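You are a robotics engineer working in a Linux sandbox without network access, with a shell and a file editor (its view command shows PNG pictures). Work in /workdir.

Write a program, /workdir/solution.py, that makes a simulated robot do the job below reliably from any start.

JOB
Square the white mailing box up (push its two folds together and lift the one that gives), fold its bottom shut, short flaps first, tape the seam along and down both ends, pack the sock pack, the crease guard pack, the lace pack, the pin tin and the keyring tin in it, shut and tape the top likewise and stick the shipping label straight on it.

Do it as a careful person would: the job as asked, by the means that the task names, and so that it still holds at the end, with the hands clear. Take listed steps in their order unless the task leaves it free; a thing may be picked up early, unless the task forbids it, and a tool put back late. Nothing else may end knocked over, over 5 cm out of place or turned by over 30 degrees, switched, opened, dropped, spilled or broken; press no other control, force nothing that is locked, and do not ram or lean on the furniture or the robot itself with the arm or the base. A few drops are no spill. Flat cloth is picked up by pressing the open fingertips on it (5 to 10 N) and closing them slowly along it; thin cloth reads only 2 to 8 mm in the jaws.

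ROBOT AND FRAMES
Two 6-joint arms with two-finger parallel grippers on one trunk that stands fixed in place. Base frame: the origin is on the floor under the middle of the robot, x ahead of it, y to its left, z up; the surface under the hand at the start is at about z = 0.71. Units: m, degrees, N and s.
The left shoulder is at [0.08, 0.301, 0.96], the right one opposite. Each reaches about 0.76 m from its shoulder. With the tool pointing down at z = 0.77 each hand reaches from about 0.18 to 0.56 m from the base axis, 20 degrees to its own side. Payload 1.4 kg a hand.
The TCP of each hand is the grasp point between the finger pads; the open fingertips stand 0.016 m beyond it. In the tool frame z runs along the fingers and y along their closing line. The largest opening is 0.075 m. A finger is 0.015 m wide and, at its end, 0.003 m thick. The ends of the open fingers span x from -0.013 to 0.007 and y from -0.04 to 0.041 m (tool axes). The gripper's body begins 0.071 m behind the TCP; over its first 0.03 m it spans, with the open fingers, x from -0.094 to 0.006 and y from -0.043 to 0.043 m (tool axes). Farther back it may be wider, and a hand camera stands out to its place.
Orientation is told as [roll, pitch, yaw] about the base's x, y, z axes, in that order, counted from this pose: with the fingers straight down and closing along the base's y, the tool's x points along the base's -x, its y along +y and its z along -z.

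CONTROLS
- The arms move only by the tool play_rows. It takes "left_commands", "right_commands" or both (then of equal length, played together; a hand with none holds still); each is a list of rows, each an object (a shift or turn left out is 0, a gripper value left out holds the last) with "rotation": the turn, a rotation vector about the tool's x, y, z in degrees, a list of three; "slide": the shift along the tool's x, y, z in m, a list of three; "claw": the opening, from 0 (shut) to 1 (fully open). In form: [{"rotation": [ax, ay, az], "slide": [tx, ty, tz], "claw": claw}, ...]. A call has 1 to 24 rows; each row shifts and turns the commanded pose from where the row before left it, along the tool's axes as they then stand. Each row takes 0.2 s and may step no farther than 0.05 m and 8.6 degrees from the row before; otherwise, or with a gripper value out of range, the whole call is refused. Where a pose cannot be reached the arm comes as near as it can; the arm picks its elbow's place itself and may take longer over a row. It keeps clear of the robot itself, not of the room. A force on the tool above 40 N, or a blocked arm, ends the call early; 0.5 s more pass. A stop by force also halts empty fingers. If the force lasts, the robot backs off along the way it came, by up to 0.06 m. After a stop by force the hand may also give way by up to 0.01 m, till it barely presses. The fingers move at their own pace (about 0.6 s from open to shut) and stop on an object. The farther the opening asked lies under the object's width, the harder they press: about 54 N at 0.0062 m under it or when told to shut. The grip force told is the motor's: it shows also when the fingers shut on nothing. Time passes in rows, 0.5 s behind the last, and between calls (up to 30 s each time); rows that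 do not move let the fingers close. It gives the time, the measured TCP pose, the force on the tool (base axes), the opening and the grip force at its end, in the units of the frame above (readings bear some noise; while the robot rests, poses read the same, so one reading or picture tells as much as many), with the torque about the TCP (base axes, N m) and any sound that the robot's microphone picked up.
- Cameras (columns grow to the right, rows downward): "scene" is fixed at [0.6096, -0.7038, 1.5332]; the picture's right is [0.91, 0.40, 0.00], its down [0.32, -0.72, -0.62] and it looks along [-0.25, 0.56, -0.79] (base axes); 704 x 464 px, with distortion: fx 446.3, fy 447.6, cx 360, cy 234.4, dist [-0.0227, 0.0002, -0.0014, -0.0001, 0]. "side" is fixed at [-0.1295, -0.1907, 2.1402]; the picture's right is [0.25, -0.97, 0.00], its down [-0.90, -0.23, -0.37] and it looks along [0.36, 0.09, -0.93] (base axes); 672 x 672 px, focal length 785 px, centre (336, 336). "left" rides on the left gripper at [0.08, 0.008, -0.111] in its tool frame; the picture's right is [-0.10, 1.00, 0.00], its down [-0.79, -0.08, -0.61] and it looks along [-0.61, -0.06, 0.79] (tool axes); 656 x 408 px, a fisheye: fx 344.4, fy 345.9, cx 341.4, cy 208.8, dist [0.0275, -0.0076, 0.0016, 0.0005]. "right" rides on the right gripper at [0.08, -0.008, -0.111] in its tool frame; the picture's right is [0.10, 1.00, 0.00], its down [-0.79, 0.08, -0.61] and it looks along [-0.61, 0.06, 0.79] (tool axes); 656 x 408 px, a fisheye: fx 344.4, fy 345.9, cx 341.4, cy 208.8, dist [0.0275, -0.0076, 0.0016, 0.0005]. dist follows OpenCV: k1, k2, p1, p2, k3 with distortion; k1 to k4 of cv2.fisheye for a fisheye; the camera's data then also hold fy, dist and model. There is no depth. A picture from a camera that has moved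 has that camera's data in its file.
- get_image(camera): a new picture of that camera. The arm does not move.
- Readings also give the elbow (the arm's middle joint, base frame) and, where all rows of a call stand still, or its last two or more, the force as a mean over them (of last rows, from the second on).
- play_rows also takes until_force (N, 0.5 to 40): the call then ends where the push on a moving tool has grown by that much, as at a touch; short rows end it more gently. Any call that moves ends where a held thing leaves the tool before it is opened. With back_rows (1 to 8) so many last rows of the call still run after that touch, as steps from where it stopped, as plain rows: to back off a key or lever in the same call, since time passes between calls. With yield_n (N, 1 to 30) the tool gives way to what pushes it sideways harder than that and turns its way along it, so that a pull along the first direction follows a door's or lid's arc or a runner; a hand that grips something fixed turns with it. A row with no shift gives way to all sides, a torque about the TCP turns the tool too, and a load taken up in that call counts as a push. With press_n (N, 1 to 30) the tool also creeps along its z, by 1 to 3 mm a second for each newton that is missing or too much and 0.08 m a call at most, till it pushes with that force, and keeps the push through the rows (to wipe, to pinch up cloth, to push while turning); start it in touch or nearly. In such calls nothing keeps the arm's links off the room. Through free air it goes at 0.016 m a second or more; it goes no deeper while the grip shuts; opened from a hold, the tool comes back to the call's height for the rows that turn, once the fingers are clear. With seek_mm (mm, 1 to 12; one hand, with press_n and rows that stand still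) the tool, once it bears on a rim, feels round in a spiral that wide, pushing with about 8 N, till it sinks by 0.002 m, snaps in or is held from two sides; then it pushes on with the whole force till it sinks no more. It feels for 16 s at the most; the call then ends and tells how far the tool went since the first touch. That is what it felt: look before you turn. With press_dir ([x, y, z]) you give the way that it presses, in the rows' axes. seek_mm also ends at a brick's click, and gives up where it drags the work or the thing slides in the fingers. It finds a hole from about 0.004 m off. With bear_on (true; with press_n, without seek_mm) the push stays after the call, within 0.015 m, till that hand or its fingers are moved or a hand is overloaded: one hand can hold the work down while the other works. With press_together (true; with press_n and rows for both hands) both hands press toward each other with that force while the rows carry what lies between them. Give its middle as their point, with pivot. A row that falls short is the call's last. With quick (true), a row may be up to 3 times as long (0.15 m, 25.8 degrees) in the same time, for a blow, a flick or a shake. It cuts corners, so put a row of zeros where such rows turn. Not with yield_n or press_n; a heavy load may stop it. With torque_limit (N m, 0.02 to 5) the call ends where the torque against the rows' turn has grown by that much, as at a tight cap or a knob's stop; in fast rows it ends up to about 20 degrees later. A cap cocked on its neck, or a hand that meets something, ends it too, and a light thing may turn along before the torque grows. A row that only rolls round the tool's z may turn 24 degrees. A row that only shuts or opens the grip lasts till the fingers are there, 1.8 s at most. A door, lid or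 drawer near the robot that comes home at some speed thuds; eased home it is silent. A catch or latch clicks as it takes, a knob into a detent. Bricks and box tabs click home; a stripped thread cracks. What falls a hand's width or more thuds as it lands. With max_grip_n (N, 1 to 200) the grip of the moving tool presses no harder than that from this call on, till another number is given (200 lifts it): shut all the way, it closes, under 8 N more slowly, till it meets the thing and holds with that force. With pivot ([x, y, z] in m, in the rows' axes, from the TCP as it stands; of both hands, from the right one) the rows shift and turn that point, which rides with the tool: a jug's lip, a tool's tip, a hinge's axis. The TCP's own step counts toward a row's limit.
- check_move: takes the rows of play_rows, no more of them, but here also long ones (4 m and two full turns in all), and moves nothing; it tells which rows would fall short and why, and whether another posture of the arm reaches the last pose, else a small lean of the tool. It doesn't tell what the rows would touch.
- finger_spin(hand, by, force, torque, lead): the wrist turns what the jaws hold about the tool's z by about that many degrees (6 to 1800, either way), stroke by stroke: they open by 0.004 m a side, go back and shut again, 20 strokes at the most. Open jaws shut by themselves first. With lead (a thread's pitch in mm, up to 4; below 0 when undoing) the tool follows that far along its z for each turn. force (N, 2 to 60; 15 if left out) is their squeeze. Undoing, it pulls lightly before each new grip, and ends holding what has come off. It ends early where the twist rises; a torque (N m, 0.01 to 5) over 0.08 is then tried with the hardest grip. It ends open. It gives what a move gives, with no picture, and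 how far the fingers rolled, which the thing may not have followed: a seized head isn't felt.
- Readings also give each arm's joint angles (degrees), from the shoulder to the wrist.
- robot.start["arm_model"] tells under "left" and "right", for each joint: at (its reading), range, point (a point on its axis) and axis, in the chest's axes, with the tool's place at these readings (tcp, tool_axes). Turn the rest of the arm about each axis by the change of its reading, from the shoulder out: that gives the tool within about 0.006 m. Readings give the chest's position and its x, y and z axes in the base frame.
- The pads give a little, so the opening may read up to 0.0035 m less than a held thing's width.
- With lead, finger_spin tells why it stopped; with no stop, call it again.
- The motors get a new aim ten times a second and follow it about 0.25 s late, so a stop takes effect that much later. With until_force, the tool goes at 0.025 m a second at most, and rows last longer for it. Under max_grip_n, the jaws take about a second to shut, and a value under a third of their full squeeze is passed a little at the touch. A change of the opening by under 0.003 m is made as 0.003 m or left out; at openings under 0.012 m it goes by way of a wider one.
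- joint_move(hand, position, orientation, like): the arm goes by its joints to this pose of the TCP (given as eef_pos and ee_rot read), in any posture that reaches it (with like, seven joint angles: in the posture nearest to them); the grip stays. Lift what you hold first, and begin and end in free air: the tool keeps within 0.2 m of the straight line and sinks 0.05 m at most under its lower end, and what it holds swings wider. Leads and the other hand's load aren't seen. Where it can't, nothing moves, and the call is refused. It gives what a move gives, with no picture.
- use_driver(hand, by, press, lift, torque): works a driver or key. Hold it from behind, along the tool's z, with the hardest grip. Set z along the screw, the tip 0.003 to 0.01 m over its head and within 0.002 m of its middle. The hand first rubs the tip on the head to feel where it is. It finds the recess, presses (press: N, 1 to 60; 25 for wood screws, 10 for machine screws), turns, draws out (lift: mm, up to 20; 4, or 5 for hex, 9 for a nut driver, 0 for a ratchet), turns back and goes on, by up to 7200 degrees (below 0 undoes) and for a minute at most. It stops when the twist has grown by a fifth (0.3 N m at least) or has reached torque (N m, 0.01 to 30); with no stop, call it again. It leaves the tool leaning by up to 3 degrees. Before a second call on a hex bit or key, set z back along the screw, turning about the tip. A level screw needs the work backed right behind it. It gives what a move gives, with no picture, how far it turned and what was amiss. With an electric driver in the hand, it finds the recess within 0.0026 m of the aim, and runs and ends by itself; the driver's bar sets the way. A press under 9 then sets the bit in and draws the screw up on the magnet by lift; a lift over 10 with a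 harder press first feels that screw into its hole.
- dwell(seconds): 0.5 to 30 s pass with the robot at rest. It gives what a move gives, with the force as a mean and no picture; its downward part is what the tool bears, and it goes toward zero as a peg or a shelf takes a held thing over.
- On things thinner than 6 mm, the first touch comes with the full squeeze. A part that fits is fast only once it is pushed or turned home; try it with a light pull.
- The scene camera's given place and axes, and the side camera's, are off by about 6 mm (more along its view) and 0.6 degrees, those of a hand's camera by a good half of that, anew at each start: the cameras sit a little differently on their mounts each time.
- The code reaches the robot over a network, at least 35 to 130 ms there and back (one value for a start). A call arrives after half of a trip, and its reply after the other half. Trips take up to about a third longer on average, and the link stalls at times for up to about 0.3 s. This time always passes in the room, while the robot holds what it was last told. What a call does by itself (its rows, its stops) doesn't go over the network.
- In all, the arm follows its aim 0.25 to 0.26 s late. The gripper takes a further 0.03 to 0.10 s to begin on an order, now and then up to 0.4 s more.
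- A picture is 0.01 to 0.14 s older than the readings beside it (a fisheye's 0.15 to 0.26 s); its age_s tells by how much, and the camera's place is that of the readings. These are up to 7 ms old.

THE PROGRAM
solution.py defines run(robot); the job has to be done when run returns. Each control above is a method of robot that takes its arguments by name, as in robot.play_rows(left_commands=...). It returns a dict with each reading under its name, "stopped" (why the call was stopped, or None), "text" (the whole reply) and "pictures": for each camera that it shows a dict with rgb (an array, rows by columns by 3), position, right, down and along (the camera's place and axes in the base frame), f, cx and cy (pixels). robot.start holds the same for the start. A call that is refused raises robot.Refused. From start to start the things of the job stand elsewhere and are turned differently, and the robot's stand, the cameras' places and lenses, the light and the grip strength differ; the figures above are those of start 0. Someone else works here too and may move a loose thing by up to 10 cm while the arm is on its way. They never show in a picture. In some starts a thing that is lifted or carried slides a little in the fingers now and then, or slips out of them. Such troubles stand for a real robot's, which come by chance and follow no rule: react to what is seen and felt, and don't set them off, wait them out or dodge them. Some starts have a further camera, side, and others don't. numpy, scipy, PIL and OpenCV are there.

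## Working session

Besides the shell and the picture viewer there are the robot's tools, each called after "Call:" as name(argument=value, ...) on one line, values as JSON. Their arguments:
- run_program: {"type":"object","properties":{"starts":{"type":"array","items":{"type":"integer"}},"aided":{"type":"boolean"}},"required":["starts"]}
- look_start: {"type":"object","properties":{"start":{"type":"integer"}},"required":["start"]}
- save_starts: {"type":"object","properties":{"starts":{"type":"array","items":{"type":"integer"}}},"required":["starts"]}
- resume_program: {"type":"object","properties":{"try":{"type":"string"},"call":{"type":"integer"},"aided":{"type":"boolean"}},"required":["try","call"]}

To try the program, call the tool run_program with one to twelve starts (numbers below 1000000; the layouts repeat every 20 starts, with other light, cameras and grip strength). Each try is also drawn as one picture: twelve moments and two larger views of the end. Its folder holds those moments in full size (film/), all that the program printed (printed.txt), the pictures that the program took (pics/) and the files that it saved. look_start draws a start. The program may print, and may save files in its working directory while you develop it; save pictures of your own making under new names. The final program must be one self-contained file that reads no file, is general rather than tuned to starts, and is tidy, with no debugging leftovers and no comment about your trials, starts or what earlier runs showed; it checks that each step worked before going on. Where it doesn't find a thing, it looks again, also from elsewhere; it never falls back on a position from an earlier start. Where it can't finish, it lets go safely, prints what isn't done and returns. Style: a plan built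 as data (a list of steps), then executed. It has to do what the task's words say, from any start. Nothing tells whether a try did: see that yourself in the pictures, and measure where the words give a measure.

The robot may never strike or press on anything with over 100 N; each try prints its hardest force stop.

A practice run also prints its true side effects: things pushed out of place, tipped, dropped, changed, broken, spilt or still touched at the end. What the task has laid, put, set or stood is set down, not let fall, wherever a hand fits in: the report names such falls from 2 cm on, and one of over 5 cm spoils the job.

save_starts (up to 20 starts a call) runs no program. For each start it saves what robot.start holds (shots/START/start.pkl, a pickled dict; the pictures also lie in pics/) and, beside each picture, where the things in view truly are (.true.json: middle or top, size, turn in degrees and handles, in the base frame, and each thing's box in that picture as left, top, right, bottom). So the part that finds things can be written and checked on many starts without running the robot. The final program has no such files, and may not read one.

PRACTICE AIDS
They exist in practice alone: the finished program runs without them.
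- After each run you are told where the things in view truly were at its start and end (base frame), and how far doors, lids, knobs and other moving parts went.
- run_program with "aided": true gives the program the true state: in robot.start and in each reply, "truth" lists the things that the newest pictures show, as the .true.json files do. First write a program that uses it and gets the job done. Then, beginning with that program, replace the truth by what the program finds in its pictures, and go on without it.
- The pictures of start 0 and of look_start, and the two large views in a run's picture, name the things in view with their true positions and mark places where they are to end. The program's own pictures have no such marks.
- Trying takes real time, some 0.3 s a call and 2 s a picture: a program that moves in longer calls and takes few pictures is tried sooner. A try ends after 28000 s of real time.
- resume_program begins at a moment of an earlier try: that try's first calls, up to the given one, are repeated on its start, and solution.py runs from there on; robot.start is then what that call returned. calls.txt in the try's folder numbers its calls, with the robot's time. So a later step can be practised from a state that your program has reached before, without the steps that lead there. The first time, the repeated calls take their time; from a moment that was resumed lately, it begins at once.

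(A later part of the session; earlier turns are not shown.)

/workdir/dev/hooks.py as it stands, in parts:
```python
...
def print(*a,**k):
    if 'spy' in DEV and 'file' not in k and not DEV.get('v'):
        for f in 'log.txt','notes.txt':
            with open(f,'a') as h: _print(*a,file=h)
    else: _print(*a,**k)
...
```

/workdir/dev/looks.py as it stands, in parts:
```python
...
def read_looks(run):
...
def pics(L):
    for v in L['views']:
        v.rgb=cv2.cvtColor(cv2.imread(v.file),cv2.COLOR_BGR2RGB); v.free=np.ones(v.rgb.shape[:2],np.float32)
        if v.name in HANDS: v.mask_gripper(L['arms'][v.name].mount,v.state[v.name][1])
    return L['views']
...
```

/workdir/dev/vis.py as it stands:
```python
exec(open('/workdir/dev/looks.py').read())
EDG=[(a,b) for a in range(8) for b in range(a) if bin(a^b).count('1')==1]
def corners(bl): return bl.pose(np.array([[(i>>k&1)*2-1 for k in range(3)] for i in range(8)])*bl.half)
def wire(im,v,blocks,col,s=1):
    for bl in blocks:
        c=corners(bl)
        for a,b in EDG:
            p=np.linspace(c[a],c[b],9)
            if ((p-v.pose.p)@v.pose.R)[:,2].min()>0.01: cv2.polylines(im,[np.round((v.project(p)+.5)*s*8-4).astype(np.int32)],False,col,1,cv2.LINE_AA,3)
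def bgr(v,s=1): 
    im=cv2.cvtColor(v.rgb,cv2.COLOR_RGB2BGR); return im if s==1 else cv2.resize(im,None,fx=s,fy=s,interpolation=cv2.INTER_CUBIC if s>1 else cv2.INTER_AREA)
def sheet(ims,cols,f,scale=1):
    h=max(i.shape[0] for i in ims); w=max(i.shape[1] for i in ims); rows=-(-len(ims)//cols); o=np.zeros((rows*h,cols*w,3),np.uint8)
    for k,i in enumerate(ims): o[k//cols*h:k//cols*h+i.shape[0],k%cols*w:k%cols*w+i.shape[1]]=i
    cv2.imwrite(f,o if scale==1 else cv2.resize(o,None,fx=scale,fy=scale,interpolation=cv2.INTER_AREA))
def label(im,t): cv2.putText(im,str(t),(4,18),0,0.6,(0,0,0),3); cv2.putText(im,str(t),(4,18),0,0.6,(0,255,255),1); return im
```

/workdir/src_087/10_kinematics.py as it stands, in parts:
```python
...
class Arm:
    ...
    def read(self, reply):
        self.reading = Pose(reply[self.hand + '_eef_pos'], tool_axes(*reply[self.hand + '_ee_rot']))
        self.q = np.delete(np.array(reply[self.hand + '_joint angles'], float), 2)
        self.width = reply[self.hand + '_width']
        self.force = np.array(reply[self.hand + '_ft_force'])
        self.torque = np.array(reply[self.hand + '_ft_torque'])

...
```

```bash
cd /workdir; cat src/62_flaps.py src/65_tape.py
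```

```text
# ---------------------------------------------------------------- folding the flaps

FLAP_SET, OVER_BEND, TUCK = 0.61, 153.0, 50.0
SWEEP_GAP, SWEEP_RISE = 0.015, 0.032
SEAM_WIDTH, SEAM_FORCE = 0.046, 13.0


def leaning(toward, angle, camera):
    """Tool axes of a hand that points down and leans toward a side, with its camera on a given side."""
    return axes_from(-Z * cos(angle) - unit(toward) * sin(angle), camera)


def between(first, last, step):
    return np.linspace(first, last, int(np.max(np.abs(np.subtract(last, first))) / step) + 2)


class Sweep(NamedTuple):
    """Shut fingertips that follow an upper flap round its crease, `aside` from the flap's middle and `late` degrees after the other hand."""
    box: Box
    side: tuple
    axes: np.ndarray
    aside: np.ndarray = 0 * Z
    late: float = 0.0

    def inward(self, angles):
        return -self.box.flap(self.side, 1, angles).axis(1)

    def poses(self, angles, gap=0.0):
        spot = self.box.flap(self.side, 1, angles)(triple(0, CARD / 2 + gap, 0.068)) + self.aside
        return touching(spot, self.inward(angles), self.axes)

    def reached(self, tool):
        angles = np.arange(-90.0, 170.0)
        return angles[np.argmin(np.linalg.norm(self.poses(angles)(TIP) - tool(TIP), axis=-1))]


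def sweep_flaps(body, sweeps, limits, force):
    """Push flaps, one for each hand, to their limits, evenly so that the light box stays where it is.

    A hand that lags gets more force and no farther aim, since its fingertips would slide down to the crease."""
    aims = {hand: sweep.box.flaps[sweep.side, 1] for hand, sweep in sweeps.items()}
    starts, forces = dict(aims), dict.fromkeys(sweeps, force)
    body.move({hand: sweep.poses(aims[hand]) for hand, sweep in sweeps.items()}, step=0.008)
    for _ in range(36):
        reached = {hand: sweep.reached(body.pose(hand)) for hand, sweep in sweeps.items()}
        note('sweep', *aims.values(), '|', *reached.values(), '|', *forces.values(), verbose=1) #DEV
        behind = min((angle - starts[hand] + sweeps[hand].late for hand, angle in reached.items() if angle < limits[hand] - 4), default=None)
        if behind is None:
            return
        paths, pushes = {}, {}
        for hand, sweep in sweeps.items():
            forces[hand] = np.clip(forces[hand] + np.clip((aims[hand] - reached[hand] - 2) / 5, -1, 1), force / 2, 2.2 * force)
            done = behind - sweep.late
            angles = np.linspace(aims[hand], np.clip(starts[hand] + done + (10 if done < 55 else 22), aims[hand], limits[hand]), 4)[1:]
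            paths[hand], aims[hand] = sweep.poses(angles), angles[-1]
            pushes[hand] = times(forces[hand] * np.clip((angles - starts[hand]) / 15, 0, 1), sweep.inward(angles))
        body.must(body.follow(paths, pushes))
    raise Failed('a flap is jammed')


def crease_flaps(bench, sweeps, limits, force):
    """Fold two opposite flaps in, hold them until their creases take a set, and let them spring back."""
    body = bench.body
    starts = {hand: sweep.poses(bench.box.flaps[sweep.side, 1], SWEEP_GAP) for hand, sweep in sweeps.items()}
    bench.travel({hand: start.shifted(SWEEP_RISE * Z) for hand, start in starts.items()}, claw=0)
    confirm(bench, 'box')
    body.settle(HANDS, 0.003)
    body.move(starts, step=0.012)
    sweep_flaps(body, sweeps, limits, force)
    body.call('dwell', seconds=10)
    clear = {hand: FLAP_SET * limit - 10 for hand, limit in limits.items()}
    body.follow({hand: sweep.poses(between(limits[hand], clear[hand], 10), 0.004) for hand, sweep in sweeps.items()})
    body.move({hand: sweep.poses(clear[hand], 0.02) for hand, sweep in sweeps.items()})
    for hand, sweep in sweeps.items():
        bench.box = bench.box.folded([sweep.side], FLAP_SET * (limits[hand] - 3))


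def fold_short_flaps(right_limit, bench):
    """Bent far enough into the box, a short flap comes back to lie flat."""
    outward = {hand: SIDE[hand] * bench.box.pose.axis(0) for hand in HANDS}
    sweeps = {hand: Sweep(bench.box, side, leaning(outward[hand], 30, outward[hand])) for hand, side in zip(HANDS, SHORT_SIDES)}
    crease_flaps(bench, sweeps, {'left': OVER_BEND, 'right': right_limit}, 3.5)


def fold_long_flaps(bench):
    """Where the far flap is ahead, it first presses the short flaps flat, on whose edges the near one would jam."""
    box, along, toward = bench.box, bench.box.pose.axis(0), bench.box.pose.axis(1)
    ahead = box.flaps[FAR, 1] - box.flaps[NEAR, 1] > 15
    sweeps = {'left': Sweep(box, NEAR, leaning(along + 0.6 * toward, 36, along), -0.02 * along, ahead * (60 - box.flaps[FAR, 1])),
              'right': Sweep(box, FAR, leaning(-along - 0.1 * toward, 42, -along), -0.02 * along)}
    progress, hovering = vec(0, 0, 30, 60, 90, 120), vec(1, 0, 0, 0, 0, 0)
    angles = {hand: np.minimum(box.flaps[sweep.side, 1] + np.maximum(progress - sweep.late, 0), 88) for hand, sweep in sweeps.items()}
    boxes = [box.folded([NEAR], near).folded([FAR], far) for near, far in zip(angles['left'], angles['right'])]

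    def way(hand, axes):
        return sweeps[hand]._replace(axes=axes).poses(angles[hand], SWEEP_GAP * hovering).shifted(times(SWEEP_RISE * hovering, Z))

    for hand in 'right', 'left':
        other = OTHER[hand]
        others = bench.balls(other, bench.body.arms[other].roughly(way(other, sweeps[other].axes)), 0)
        sweeps[hand] = sweeps[hand]._replace(axes=bench.posture(hand, partial(way, hand), boxes, sweeps[hand].axes, (25, 15, 40), others=others))
    crease_flaps(bench, sweeps, dict.fromkeys(HANDS, 88.0), 6.0)


def pinched(box, angles, axes):
    """The left hand's pose on the left corner of the far flap; `axes` count from the flap's."""
    return box.flap(FAR, 1, angles) @ Pose((0.022 - LENGTH / 2, 0, FLAP - 0.016), axes)


def tuck_far_flap(bench):
    """Turn the far flap over the right short one, which the right hand holds flat; from then on it keeps that flap down.

    A push with one hand would send the box away, so the left hand pinches the flap and turns it."""
    body, box = bench.body, bench.box
    angles, outward = np.linspace(0, TUCK, 4), -box.pose.axis(0)
    boxes = [box.folded([FAR], angle) for angle in angles]
    axes = bench.posture('left', partial(pinched, box, angles), boxes, axes_from(vec(sin(42), 0, -cos(42)), -X), (20, 0, 0), 0.01)
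    short, grip = Sweep(box, RIGHT, leaning(outward, 30, outward), 0.025 * box.pose.axis(1)), pinched(box, 0.0, axes)
    bench.travel({'left': grip @ Pose(-0.045 * Z), 'right': short.poses(box.flaps[RIGHT, 1], 0.025)}, claw={'left': 0.03, 'right': 0})
    confirm(bench, 'box')
    body.settle(['left'])
    body.move({'left': grip}, step=0.012)
    body.grip(['left'], 0)
    sweep_flaps(body, {'right': short}, {'right': 98.0}, 3.5)
    body.must(body.follow({'left': pinched(box, between(0, TUCK, 4), axes)}, {'left': -3 * Z}, rest=2))
    body.call('dwell', seconds=8)
    body.follow({'left': pinched(box, between(TUCK, FLAP_SET * TUCK, 5), axes)})
    body.grip(['left'], 0.02)
    body.move({'right': short.poses(90.0, 0.05), 'left': body.goal('left') @ Pose(-0.05 * Z)}, step=0.012)
    bench.box = box.folded([RIGHT], 86.0).folded([FAR], FLAP_SET * TUCK)


def press_seam(bench, hands, along, force):
    """With a finger on either side of the seam, each hand presses the flaps shut this far toward its end of the box."""
    body, box = bench.body, bench.box
    outward = {hand: SIDE[hand] * box.pose.axis(0) for hand in hands}

    def above(height):
        return {hand: touching(box.pose((DECK + height) * Z) + along * out, -Z, leaning(out, 14, out)) for hand, out in outward.items()}

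    bench.travel(above(0.07), claw=0.066)
    confirm(bench, 'box')
    body.settle(hands)
    body.move(above(0.04), step=0.01)
    body.move(above(0.022), dict.fromkeys(hands, -force / 2 * Z), step=0.005, claw=SEAM_WIDTH)
    body.move(above(0), dict.fromkeys(hands, -force * Z), step=0.005, rest=2)


def flaps_are_past(sides, angle, bench):
    return all(bench.box.flaps[side, 1] > angle for side in sides)


# ---------------------------------------------------------------- the tape gun

# The gun's axes: the origin is in the middle of the roll, x points from the handle to the head, z is up when it lies.
ROLLER, ROLLER_RADIUS = vec(0.105, -0.0608, 0), 0.012
GUN_CENTRE, GUN_WEIGHT = vec(-0.01, -0.012, 0), 4.3
GUN_BALLS = np.array([(0.03 * cos(a), 0.03 * sin(a), 0, 0.03) for a in range(0, 360, 60)] + [(x, -0.028, 0, 0.016) for x in (-0.175, -0.125, -0.08)]
                     + [(0.1, -0.055, z, 0.018) for z in (-0.012, 0.012)] + [(0.07, -0.045, 0, 0.025)])
HANDLE = block_between((-0.19, -0.039, -0.016), (-0.058, -0.017, 0.016))
GUN_SHAPE = Thing([*disc(0.053, 0.048), HANDLE, block_between((-0.076, -0.045, -0.03), (0.1, -0.015, -0.027)), block_between((0.085, -0.073, -0.027), (0.117, -0.035, 0.025))],
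                  [HANDLE.edges(), *(pieces(*ring(radius, z)) for radius in (0.037, 0.053) for z in (-0.024, 0.024))],
                  red=np.vstack([ring(0.024, -0.024)[::2], ring(0.024, 0.024)[::2], *(HANDLE.pose(patch(0.13, 0.014, 4) + z * Z) for z in (-0.016, 0.016))]),
                  orange=np.vstack([ring(0.045, z) for z in (-0.024, 0.024)]))
# The gun goes from hand to hand through these holds, each of which leaves room for the next.
HOLDS = LEFT_TAPING, LIFTING, BY_THE_ROLL, RIGHT_TAPING = range(4)
TAPING = {'left': LEFT_TAPING, 'right': RIGHT_TAPING}


def gun_hold(bench, hold):
    """The hand and its load. Where the gun lies near the robot, the lifting hand leans farther, so that its camera clears the trunk."""
    cramped = np.interp(bench.homes[GUN].p[0], (0.335, 0.375), (1, 0))
    hand, width, grip = [('left', 0.023, Pose((-0.17, -0.028, 0), rx(180) @ ry(56))),
                         ('right', 0.023, Pose((-0.1, -0.028, 0.005 * cramped - 0.002), tool_axes(0, 12 + 5 * cramped, 0))),
                         ('left', 0.051, Pose(0.036 * rz(75) @ X, axes_from(rz(75) @ -X, rz(75) @ Y))),
                         ('right', 0.023, Pose((-0.15, -0.028, 0), ry(40)))][hold]
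    return hand, Load(GUN, grip, width, GUN_BALLS, GUN_WEIGHT, GUN_CENTRE, ROLLER)


def grip_gun(bench, gun, hold):
    body, (hand, load) = bench.body, gun_hold(bench, hold)
    body.settle([hand])
    body.move({hand: gun @ load.grip}, step=0.015)
    body.grip([hand], 0)
    note('gripped', hand, body.arms[hand].width, verbose=1) #DEV
    if not load.fills(body.arms[hand]):
        raise Failed(f'the {hand} hand has missed the tape gun')
    bench.load(OTHER[hand], None)
    bench.load(hand, load)
    bench.gun_hold = hold


def take_gun(bench):
    find(bench, GUN)
    gun = bench.things[GUN].pose
    grip = gun @ gun_hold(bench, LIFTING)[1].grip
    bench.travel({'right': grip @ Pose(-0.06 * Z)}, claw=0.05)
    confirm(bench, GUN)
    grip_gun(bench, gun, LIFTING)
    bench.body.must(bench.body.move({'right': grip.shifted(0.09 * Z)}, step=0.012))


def meeting_place(bench, loads):
    """A pose of the gun, in free air, in which both hands can hold it with little load on their wrists and little twist in their jaws."""
    blocks = bench.obstacles()

    def poses(rows):
        return Pose(rows[..., :3], rz(rows[..., 3]) @ ry(rows[..., 4]) @ rx(rows[..., 5]))

    def score(rows):
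        gun, margins, effort = poses(rows[:, None]), [], 0
        for hand, load in loads.items():
            arm, tool, centre = bench.body.arms[hand], gun @ load.grip, load.grip.inverse()(GUN_CENTRE)
            q = arm.roughly(tool @ Pose([0 * Z, -0.06 * Z]))
            droop = np.linalg.norm(joint_torques(hand, q, [(centre, -GUN_WEIGHT * Z)]) / STIFFNESS, axis=-1)
            margins += [joint_margin(q) / 20, arm_balls(arm, q, 0.05).clear_of(blocks) / 0.05, (9 - droop) / 3]
            effort = effort + np.abs(q[:, 1] - arm.goal).max(axis=1) / 1500 + 3 * np.abs(cross(centre, tool.R[:, 0, 2])[:, 1])
        margins.append(Balls(gun(GUN_BALLS[:, :3])[:, None], GUN_BALLS[:, 3]).clear_of(blocks) / 0.05)
        return np.minimum(np.min(np.broadcast_arrays(*margins), axis=(0, 2)), 1) - effort - (rows[:, 2] - 1) / 2

    best, margin = search(score, (0.3, -0.2, 0.93, -180, -60, -180), (0.55, 0.15, 1.2, 180, 90, 180), count=400)
    note('meet', best, margin, verbose=1) #DEV
    return poses(best)


def pass_gun(bench, hold):
    body, giver, (taker, load) = bench.body, bench.holder(GUN), gun_hold(bench, hold)
    bench.retire([taker])
    bench.travel({giver: meeting_place(bench, {giver: bench.loads[giver], taker: load}) @ bench.loads[giver].grip})
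    body.settle([giver], 0.003)
    look_at_grip(bench)
    gun = body.pose(giver) @ bench.loads[giver].grip.inverse()
    bench.travel({taker: gun @ load.grip @ Pose(-0.06 * Z)}, claw=0.075)
    grip_gun(bench, gun, hold)
    body.stay(HANDS, claw={giver: 0.075, taker: 0}, rest=4)
    body.move({giver: body.goal(giver) @ Pose(-0.06 * Z)}, step=0.015)
    bench.keep_hold(taker)
    bench.retire([giver])


def fetch_gun(hold, bench):
    """Only the right hand reaches the gun where it lies."""
    if not bench.holder(GUN):
        take_gun(bench)
    while bench.gun_hold != hold:
        pass_gun(bench, bench.gun_hold + (1 if hold > bench.gun_hold else -1))


def gun_is_held(hold, bench):
    return bench.holder(GUN) and bench.gun_hold == hold


def return_gun(bench):
    body, home = bench.body, bench.homes[GUN]
    fetch_gun(LIFTING, bench)
    bench.travel({'right': (home @ bench.loads['right'].grip).shifted(0.09 * Z)}, rest=2)
    look_at_grip(bench)
    grip = home @ bench.loads['right'].grip
    body.move({'right': grip.shifted(0.012 * Z)}, step=0.015)
    body.settle(['right'], 0.003)
    body.move({'right': grip}, step=0.004)
    bench.load('right', None)
    bench.things[GUN] = bench.things[GUN].at(home)
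    body.stay(['right'], rest=2)
    body.grip(['right'], 0.05)
    body.move({'right': grip @ Pose(-0.07 * Z)}, step=0.015)


def gun_is_home(bench):
    return not bench.holder(GUN) and is_near(bench.things[GUN].pose, bench.homes[GUN], 0.03, 12)


# Each hand tapes its own half of a seam, from the top down its end: a push on the other end would spin the light box.
# A leg of a stroke: how far the roller is from the box's middle and above its flaps, by what angle the handle goes ahead,
# and the push outward and upward. The roller rounds the edge in the air, where a push would throw it off.
END, ON_END, ON_TOP = LENGTH / 2 + CARD, LENGTH / 2 + CARD + ROLLER_RADIUS, ROLLER_RADIUS
STRIP_STARTS = {'left': 0.025, 'right': -0.055}
DOWN_THE_END = [(END, ON_TOP + 0.008, 47, 0, 0), (ON_END + 0.012, 0.004, 52, 0, 0), (ON_END + 0.012, -0.014, 57, 0, 0),
                (ON_END, -0.016, 57, -0.5, 0)] + [(ON_END, -depth, 57, -4.8, 0) for depth in (0.018, 0.034, 0.05)]
CUTTING = [(ON_END, -0.052, lead, -3.5, 0) for lead in (49, 42, 36, 31)]


def along_the_top(start):
    stops = between(start, END - 0.012, 0.028)
    return ([(start, ON_TOP + 0.01, 43, 0, 0), (start, ON_TOP, 43, 0, -0.5)] + [(along, ON_TOP, 44, 0, -5) for along in stops]
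            + [(stops[-1], ON_TOP, 45, 0, -0.5)])


def taping(bench, hand, along, up, lead):
    """The pose of the hand that holds the gun so."""
    axes = np.column_stack([-Z, -SIDE[hand] * X, SIDE[hand] * Y]) @ rz(lead)
    return bench.box.pose @ Pose(triple(SIDE[hand] * along, 0, DECK + up), axes) @ Pose(-ROLLER) @ bench.loads[hand].grip


def roll_along(bench, hand, legs, until=None):
    """Run the roller through legs, or till a sound is heard, and steer it along the seam. Gives the leg with that sound.

    The other hand, which bears on the box, pushes back."""
    body, box, arm, other = bench.body, bench.box, bench.body.arms[hand], OTHER[hand]
    inside, hold, bearing = box.pose.inverse(), body.goal(other), body.arms[other].push[2] * Z
    for leg in legs:
        aside = inside(arm.target(arm.contact))[1] - 0.6 * inside(arm.pose(arm.contact))[1]
        path = straight(body.goal(hand), taping(bench, hand, *leg[:3]).shifted(aside * box.pose.axis(1)), 0.008, least=4)
        pushes = stretched([arm.push, leg[4] * Z + SIDE[hand] * leg[3] * box.pose.axis(0)], len(path))
        body.must(body.follow({hand: path, other: [hold] * len(path)}, {hand: pushes, other: bearing - pushes * (1, 1, 0)}, rest=1))
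        note('leg', *(np.array(leg) * (1000, 1000, 1, 1, 1)).round().astype(int), ((inside(arm.pose(arm.contact)) - DECK * Z) * (1000 * SIDE[hand], 1000, 1000)).round().astype(int), (body.arms[other].miss * 1000).round().astype(int), body.heard, verbose=1) #DEV
        if np.linalg.norm(arm.miss) > 0.03:
            raise Failed('the tape gun ran off the box')
        if until and until in body.heard:
            return leg


def hold_corner(bench, hand, gun):
    """The hand bears on its near corner of the box, clear of the gun's way."""
    body, box = bench.body, bench.box
    outward, weight = SIDE[hand] * box.pose.axis(0), -SEAM_FORCE * Z
    spot = partial(touching, box.pose((SIDE[hand] * 0.095, 0.06, DECK)), -Z)
    bearing = spot(bench.posture(hand, spot, [box], leaning(outward, 8, outward), (8, 12, 90), others=gun, push=weight))
    bench.travel({hand: bearing.shifted(0.04 * Z)}, claw=0)
    confirm(bench, 'box')
    body.settle([hand], 0.003)
    body.move({hand: bearing}, step=0.008)
    body.move({hand: bearing}, {hand: weight}, rest=1)


def tape_half(hand, bench):
    """The left hand's strip comes first and keeps the flaps shut. The right hand's overlaps it. Tipping the blade onto the tape cuts it."""
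    body, other, start = bench.body, OTHER[hand], STRIP_STARTS[hand]
    bench.travel({hand: taping(bench, hand, 0.04, 0.07, 51)}, rest=2)
    look_at_grip(bench)
    if hand == 'left':
        press_seam(bench, [other], 0.08, SEAM_FORCE)
        bench.box = bench.box.folded(LONG_SIDES, 90.0)
    else:
        legs = np.transpose(along_the_top(start))[:3]
        hold_corner(bench, other, bench.balls(hand, body.arms[hand].roughly(taping(bench, hand, *legs))))
    bench.travel({hand: taping(bench, hand, start, ON_TOP + 0.025, 43)})
    body.settle([hand], 0.003)
    try:
        roll_along(bench, hand, along_the_top(start) + DOWN_THE_END)
    except Failed:
        roll_along(bench, hand, DOWN_THE_END)
    cut = roll_along(bench, hand, CUTTING, until='snap')
    roll_along(bench, hand, [(*(cut or CUTTING[-1])[:3], 0, 0), (ON_END + 0.03, -0.04, 40, 0, 0)])
    body.withdraw({other: 0.04 * Z})
    if not cut:
        raise Failed('the tape was not cut')
```

```bash
cd /workdir; cat src/70_pack.py src/75_label.py; cat dev/seam.py; cat tools/build.py; ls dev | tr '\n' ' '
```

```text
# ---------------------------------------------------------------- packing

class Goods(NamedTuple):
    """A thing to pack, and its place on the floor of the box or on the thing under it."""
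    colour: str
    size: tuple
    round: bool
    place: tuple
    under: str = None


# Two rows, as long as the hand fits in only lengthwise, and far enough right for the left flap to bend into the box.
GOODS = {'sock pack': Goods('blue', (0.115, 0.052, 0.038), False, (-0.012, -0.04)),
         'crease guard pack': Goods('green', (0.1, 0.05, 0.034), False, (-0.016, 0.022)),
         'lace pack': Goods('red', (0.085, 0.042, 0.026), False, (-0.002, 0.006), 'sock pack'),
         'pin tin': Goods('yellow', (0.05, 0.05, 0.026), True, (0.026, 0.002), 'crease guard pack'),
         'keyring tin': Goods('pale', (0.054, 0.054, 0.022), True, (-0.03, 0.002), 'crease guard pack')}
FLOOR = CARD - HEIGHT / 2
PACK_FORCE = 14


class Item(Thing):
    """One of the goods as it lies: z is up and x along its longer side."""

    def __init__(self, goods, on_its_side=False):
        self.size, self.round = np.array(goods.size)[[0, 2, 1] if on_its_side else [0, 1, 2]], goods.round
        length, width, height = self.size
        parts = disc(width / 2, height) if goods.round else [Block(Pose(), self.size)]
        lines = [pieces(*ring(width / 2, z)) for z in (-height / 2, height / 2)] if goods.round else [parts[0].edges()]
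        super().__init__(parts, lines, **{goods.colour: (ring(0.4 * width, 0) if goods.round else patch(length, width)) + height / 2 * Z})

    def balls(self):
        radius = self.size[1:].max() / 2
        return np.column_stack([times(np.linspace(-1, 1, 3) * (self.size[0] / 2 - radius), X), np.full(3, radius)])


def plan_packing(bench, name, spot):
    """The left hand's grasp in a thing's axes, the thing's pose once it is grasped, and the hand's poses down to a spot in the box.

    The hand reaches a far thing only at a slant; the shutting fingers then tip that thing on its edge."""
    item, box, arm = bench.things[name], bench.box, bench.body.arms['left']
    length, width, height = item.size
    blocks, walls = bench.obstacles(name), box.blocks(0.08)
    goods = [block for other in GOODS if other != name for block in bench.things[other].blocks()]
    beside = [block for block in goods if box.pose.inverse()(block.pose.p)[2] > spot[2]]
    rises = vec(0.215 - spot[2] + FLOOR, 0.12, 0.05, 0)

    def on_edge(angle):
        return height / 2 * cos(angle) + width / 2 * np.abs(sin(angle))

    def plan(rows):
        spin, pitch, slant, along, flip, skew, lean, shift, aside, reach = rows.T[..., None]
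        spin = spin if item.round else 180 * (np.abs(spin) > 90)
        slant = np.sign(slant) * np.maximum(np.abs(slant) - 10, 0) * (not item.round)
        depth = np.minimum(0.022 + 0.02 * np.abs(sin(slant)), height - 0.003 - 0.01 * np.abs(sin(pitch)) - 0.012 * np.abs(sin(slant)))
        grasp = Pose(R=rz(spin)) @ tip_at(triple(along * (length - width), 0, height / 2 - depth), tool_axes(0, pitch))
        held = item.pose @ Pose(triple(0, 0, on_edge(slant) - height / 2), rx(slant))
        laid = box.pose @ Pose(spot + triple(shift, aside, on_edge(lean) + rises), rx(-lean) @ rz(skew + 180 * (flip > 0) - spin)) @ grasp
        outward = cross(unit((box.pose.p - shoulder('left')) * (1, 1, 0)), Z)
        tilts = turn(times(reach * vec(1, 0.3, 0, 0), outward).reshape(-1, 3)).reshape(laid.R.shape[:1] + (4, 3, 3))
        return grasp, held, Pose(laid.p, tilts @ laid.R)

    def score(rows):
        grasp, held, laid = plan(rows)
        taking, laying = arm.roughly((held @ grasp).shifted(times(vec(0.07, 0), Z))), arm.roughly(laid)
        hand, inside = bench.balls('left', taking, opening(item)), bench.balls('left', laying, width + 0.004)
        thing = Balls((laid[:, 3:] @ grasp.inverse())(item.balls()[:, :3])[:, None], np.full(3, width / 2))
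        margins = [joint_margin(taking) / 10, hand.without_tips().clear_of(blocks) / 0.012, hand.clear_of(goods) / 0.008,
                   hand.clear_of(ROBOT_BLOCKS) / 0.012 - 0.9,
                   joint_margin(laying) / 10, inside.without_tips().clear_of(walls) / 0.009, inside.clear_of(ROBOT_BLOCKS) / 0.012 - 0.9,
                   inside.clear_of(goods) / 0.006 + 0.5, thing.clear_of(beside) / 0.006]
        cost = np.abs(rows) @ vec(0, 0.008, 0.015, 0.3, 0, 0.02, 0.008 if spot[2] == FLOOR else 0.02, 25, 25, 0.003)
        return np.minimum(np.concatenate(margins, axis=1).min(axis=1), 1.2) - cost

    high = vec(180, 25, 38, 0.3, 1, 5, 22, 0.008, 0.01, 35)
    best, margin = search(score, np.r_[-high[:-1], 0], high, count=400, rounds=9)
    note('packing', name, (best * (1, 1, 1, 1, 1, 1, 1, 1000, 1000, 1)).round(1), margin) #DEV
    if margin < -1.5:
        raise Failed(f'no way to take the {name} and lay it in the box')
    grasp, held, laid = plan(best[None])
    return grasp[0, 0], held[0, 0], laid[0]


def opening(item):
    return min(item.size[1] + 0.025, 0.075)


def spot_for(bench, name):
    """Where the middle of a thing's underside is to be, in the axes of the box."""
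    goods = GOODS[name]
    if goods.under is None:
        return vec(*goods.place, FLOOR)
    under = bench.things[goods.under]
    return bench.box.pose.inverse()(under.pose.p) + (*goods.place, under.size[2] / 2)


def take_item(bench, name, grasp, held):
    body, item, taken = bench.body, bench.things[name], held @ grasp
    bench.travel({'left': taken.shifted(0.06 * Z)}, claw=opening(item))
    confirm(bench, name)
    body.move({'left': taken.shifted(0.03 * Z)})
    body.settle(['left'])
    body.move({'left': taken}, step=0.01)
    body.grip(['left'], 0, PACK_FORCE)
    bench.things[name] = item.at(held)
    bench.load('left', Load(name, grasp, item.size[1], item.balls(), contact=grasp(TIP)))
    bench.keep_hold('left')
    body.must(body.move({'left': taken.shifted(0.07 * Z)}, step=0.015))
    bench.keep_hold('left')


def set_item_down(bench, path, lying):
    """Lower the thing in the left hand along poses, let go of it, and rise the same way."""
    body, load = bench.body, bench.loads['left']
    for pose in path[1:-1]:
        body.must(body.move({'left': pose}, step=0.018))
    body.settle(['left'])
    body.move({'left': path[-1]}, step=0.008, rest=1)
    note('laid', body.arms['left'].width, body.arms['left'].miss * 1000) #DEV
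    body.grip(['left'], load.width + 0.01)
    bench.load('left', None)
    bench.things[load.name] = bench.things[load.name].at(lying)
    for pose in path[-2::-1]:
        body.move({'left': pose}, step=0.02)


def put_item_back(bench):
    load = bench.loads['left']
    lying = bench.things[load.name].pose
    path = [(lying @ load.grip).shifted(rise * Z) for rise in (0.07, 0.02, 0)]
    bench.travel({'left': path[0]})
    set_item_down(bench, path, lying)


def pack(name, bench):
    spot, box = spot_for(bench, name), bench.box
    grasp, held, laid = plan_packing(bench, name, spot)
    bench.retire(['right'])
    take_item(bench, name, grasp, held)
    bench.travel({'left': laid[0]})
    bench.body.settle(['left'], 0.003)
    confirm(bench, 'box')
    bench.keep_hold('left')
    lying, height = laid[3] @ grasp.inverse(), bench.things[name].size[2]
    set_item_down(bench, list(laid), Pose((*lying((0, 0, -height / 2))[:2], box.pose(spot)[2] + height / 2), rz(heading(lying.axis(0)))))


def is_packed(name, bench):
    return not bench.holder(name) and np.all(np.abs(bench.box.pose.inverse()(bench.things[name].pose.p)) < vec(LENGTH, WIDTH, HEIGHT) / 2)


# ---------------------------------------------------------------- the label

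# The feeder's axes are those of the label on it: x points away from the end that hangs over.
LABEL_LENGTH, LABEL_WIDTH, LABEL_BITE, LABEL_DROOP, LABEL_SLOPE = 0.114, 0.076, 0.013, 6.0, 32.0
FEEDER_BODY = block_between((-0.033, -0.06, -0.075), (0.085, 0.06, 0))
FEEDER_SHAPE = Thing([FEEDER_BODY], [FEEDER_BODY.edges(), outline(LABEL_LENGTH, LABEL_WIDTH)], pale=patch(LABEL_LENGTH, LABEL_WIDTH, 6))
LABEL_PLACE = Pose((0, -0.045, DECK))
LABEL_BALLS = np.array([(x, y, z, 0.02) for x, z in ((0.0, 0), (0.045, -0.01)) for y in (-0.022, 0.022)])


def label_axes(slope):
    return axes_from(vec(cos(slope), 0, -sin(slope)), Y)


def take_label(bench):
    """Pinch the end that hangs over the feeder and peel the label off."""
    find(bench, FEEDER)
    body, label, arm, blocks = bench.body, bench.things[FEEDER].pose, bench.body.arms['right'], bench.obstacles(FEEDER)
    pinch = (LABEL_BITE - LABEL_LENGTH / 2) * X

    def room(slope):
        q = arm.roughly(label @ tip_at(pinch, label_axes(slope)) @ Pose([0 * Z, -0.035 * Z]))
        return min(joint_margin(q).min() / 8, bench.balls('right', q, 0.04).clear_of(blocks).min() / 0.012, 1) - slope / 200

    grip = label @ tip_at(pinch, label_axes(max(range(40, 66, 5), key=room)))
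    bench.travel({'right': grip @ Pose(-0.035 * Z)}, claw=0.036)
    confirm(bench, FEEDER)
    body.settle(['right'])
    body.move({'right': grip}, step=0.008)
    body.settle(['right'])
    body.grip(['right'], 0)
    body.move({'right': grip.shifted(0.11 * Z)}, step=0.008, rest=2)
    bench.load('right', Load('label', tip_at(pinch, label_axes(0)), 0.001, LABEL_BALLS, contact=pinch))


def label_hanging(place, angle):
    """The hand that holds the label at this angle to the box, with the free end in its place."""
    free = LABEL_LENGTH - LABEL_BITE - 0.001
    return place @ tip_at(triple(LABEL_LENGTH / 2 - free * cos(angle), 0, free * sin(angle)), label_axes(LABEL_SLOPE))


def dab(body, spots, width):
    """Press on one spot after another. Wiping would drag the box along."""
    heights, forces = np.tile([0.007, 0.007, 0, 0, 0, 0], len(spots)), np.tile([0, 0, 3, 7, 7, 3], len(spots))
    poses = [spots[k // 6].shifted(height * Z) for k, height in enumerate(heights)]
    body.move({'left': poses[0].shifted(0.005 * Z)}, claw=width, rest=1)
    body.follow({'left': poses}, {'left': times(-forces, Z)})


def stick_label(bench):
    """Set the free end down first, lower the rest, hold it with the left hand while the right one leaves, and press it on."""
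    body, place = bench.body, bench.box.pose @ LABEL_PLACE
    along, start = place.axis(0), LABEL_SLOPE + LABEL_DROOP
    pressing = partial(touching, place(times(np.linspace(0.045, -0.047, 7), X)), -Z)
    spots = list(pressing(bench.posture('left', pressing, [bench.box], leaning(along, 5, along), (25, 0, 0), 0.056, push=-7 * Z)))
    first = label_hanging(place, start)
    bench.travel({'right': first.shifted(0.05 * Z), 'left': spots[0].shifted(0.06 * Z + 0.04 * along)}, claw={'left': 0.05, 'right': 0})
    confirm(bench, 'box')
    body.move({'right': first.shifted(0.012 * Z)}, step=0.01)
    body.settle(['right'])
    body.move({'right': first}, step=0.003, rest=1)
    body.follow({'right': label_hanging(place, np.linspace(start, 7, 12))}, rest=2)
    body.move({'left': spots[0].shifted(0.012 * Z)}, step=0.02)
    body.move({'left': spots[0]}, step=0.006)
    body.move({'left': spots[0]}, {'left': -7 * Z}, rest=1)
    body.grip(['right'], 0.012)
    bench.load('right', None)
    body.move({'right': body.goal('right').shifted(-0.04 * along + 0.005 * Z)}, step=0.005, rest=1)
    body.move({'right': body.goal('right').shifted(-0.08 * along + 0.06 * Z)})
    body.withdraw({'left': 0.012 * Z})
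    for width, way in (0.056, spots), (0.02, spots[::-1]):
        dab(body, way, width)
        body.withdraw({'left': 0.012 * Z})
    body.withdraw({'left': 0.04 * Z})
exec(open('/workdir/dev/vis.py').read())
def unrolled(box,v):
    s,y=np.meshgrid(np.arange(-.2,.2,.001),np.arange(-.05,.05,.001)); over=np.maximum(np.abs(s)-END,0)
    P=box.pose(triple(-np.clip(s,-END,END),y,DECK+.002-over)); im=sample(bgr(v),v.project(P))
    hid=(over>0)&((box.pose.inverse()(v.pose.p)[0]*-np.sign(s))<END); im[hid]=0; im[sample(v.free*255,v.project(P))<128]=0; return im
if __name__=='__main__':
    ims=[]
    for r in sys.argv[1:]:
        for i,L in enumerate(read_looks(r)):
            if L['kind']=='find' and L['name']=='box' and 'half' in L['aim']:
                a,b=(unrolled(L['true'],v) for v in pics(L)[:2]); ims.append(label(np.vstack([a,b]),r[-3:]+' '+L['aim'].split()[2][0]+' '+L['aim'].split()[-2]))
    sheet(ims,4,'/tmp/a.png',0.9)
import sys,glob
parts=[open(f).read() for f in sorted(glob.glob('/workdir/src/*.py'))]
for f in sys.argv[1:]: parts.append(open('/workdir/dev/'+f).read())
open('/workdir/solution.py','w').write(''.join(parts)); compile(''.join(parts),'s','exec')
a1.py a10.py a2.py a3.py a4.py a5.py a6.py a7.py a8.py a9.py b1.py b2.py b3.py b4.py c1.py c2.py c3.py cam.py e1.py e2.py env.py full.py g1.py hooks.py hooks_v2.py k1.py k2.py k3.py k4.py kin.py l1.py layout_T.pkl layouts.py lib0.py lib1.py looks.py ortho.py seam.py sfm.py sim.py t1.py t10.py t11.py t12.py t13.py t14.py t15.py t16.py t17.py t18.py t2.py t20.py t21.py t22.py t23.py t24.py t25.py t26.py t27.py t28.py t29.py t3.py t30.py t31.py t32.py t4.py t5.py t6.py t7.py t8.py t9.py vis.py x1.py x10.py x11.py x12.py x13.py x14.py x15.py x16.py x17.py x18.py x19.py x2.py x20.py x21.py x22.py x23.py x24.py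 x25.py x26.py x27.py x28.py x29.py x3.py x30.py x31.py x32.py x33.py x4.py x40.py x5.py x6.py x7.py x8.py x9.py 
```

```bash
cd /workdir; cat dev/env.py; cat > /tmp/s1.py <<'E'
exec(open('/workdir/dev/vis.py').read())
Ls=read_looks('087_start147'); L=Ls[0]
vs=pics(L)
sheet([label(bgr(v),i) for i,v in enumerate(vs)],5,'/tmp/a.png',0.42)
for i,l in enumerate(Ls): print(i,l['kind'],l['name'],l['aim'][:30],end=' | ')
E
python3 /tmp/s1.py; cat src/10_kinematics.py | sed -n 1,110p
```

```text
import glob,os
os.environ['OPENBLAS_NUM_THREADS']='1'
for _f in sorted(glob.glob('/workdir/src/*.py'))+['/workdir/dev/hooks.py']: exec(compile(open(_f).read(),_f,'exec'))
sys.path.insert(0,'/workdir/tools')
from mont import mont
0 survey None find the things on the table | 1 confirm box draw the flat box to the work  | 2 find box draw the flat box to the work  | 3 confirm box square the box up | 4 find box square the box up | 5 confirm box turn the box bottom up | 6 find box turn the box bottom up | 7 find box set the box on the work spot | 8 find box set the box on the work spot | 9 find box set the box on the work spot | 10 find box set the box on the work spot | from contextlib import suppress
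from copy import copy
from functools import partial
from typing import Callable, NamedTuple

import cv2
import numpy as np
import scipy.sparse as sparse
from scipy.optimize import least_squares
from scipy.sparse.csgraph import connected_components
from scipy.spatial.transform import Rotation

cv2.setNumThreads(1)

# ---------------------------------------------------------------- geometry (m, degrees)

TABLE = 0.71
X, Y, Z = np.eye(3)
HANDS = ('left', 'right')
SIDE = {'left': 1.0, 'right': -1.0}
OTHER = {'left': 'right', 'right': 'left'}


class Failed(Exception):
    """A step did not reach its aim."""


def vec(*values):
    return np.array(values, float)


def unit(v):
    return v / np.linalg.norm(v, axis=-1, keepdims=True)


def sin(angle):
    return np.sin(np.radians(angle))


def cos(angle):
    return np.cos(np.radians(angle))


def angle_of(x, y):
    return np.degrees(np.arctan2(y, x))


def heading(v):
    return angle_of(v[..., 0], v[..., 1])


def wrap(angle, period=360.0):
    return (angle + period / 2) % period - period / 2


def triple(*parts):
    """Vectors from their components, any of which may be an array."""
    return np.stack(np.broadcast_arrays(*parts), axis=-1).astype(float)


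def times(amount, direction):
    return np.asarray(amount, float)[..., None] * direction


def dot(a, b):
    return np.sum(a * b, axis=-1)


def cross(a, b):
    return a[..., [1, 2, 0]] * b[..., [2, 0, 1]] - a[..., [2, 0, 1]] * b[..., [1, 2, 0]]


def rotated(R, v):
    return (R @ np.asarray(v, float)[..., None])[..., 0]


def about_axis(k, angle):
    i, j = (k + 1) % 3, (k + 2) % 3
    R = np.zeros(np.shape(angle) + (3, 3))
    R[..., k, k] = 1
    R[..., i, i] = R[..., j, j] = cos(angle)
    R[..., j, i] = sin(angle)
    R[..., i, j] = -R[..., j, i]
    return R


rx, ry, rz = (partial(about_axis, k) for k in range(3))


def turn(rotation_vector):
    return Rotation.from_rotvec(rotation_vector, degrees=True).as_matrix()


def turn_vector(R):
    return Rotation.from_matrix(R).as_rotvec(degrees=True)


class Pose:
    """A place p and axes R, or arrays of them; `a @ b` chains poses and `a(points)` carries points."""

    def __init__(self, p=(0, 0, 0), R=np.eye(3)):
        self.p, self.R = np.array(p, float), R

    def __matmul__(self, other):
        return Pose(self(other.p), self.R @ other.R)

    def __call__(self, points):
        return rotated(self.R, points) + self.p

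    def __getitem__(self, index):
```

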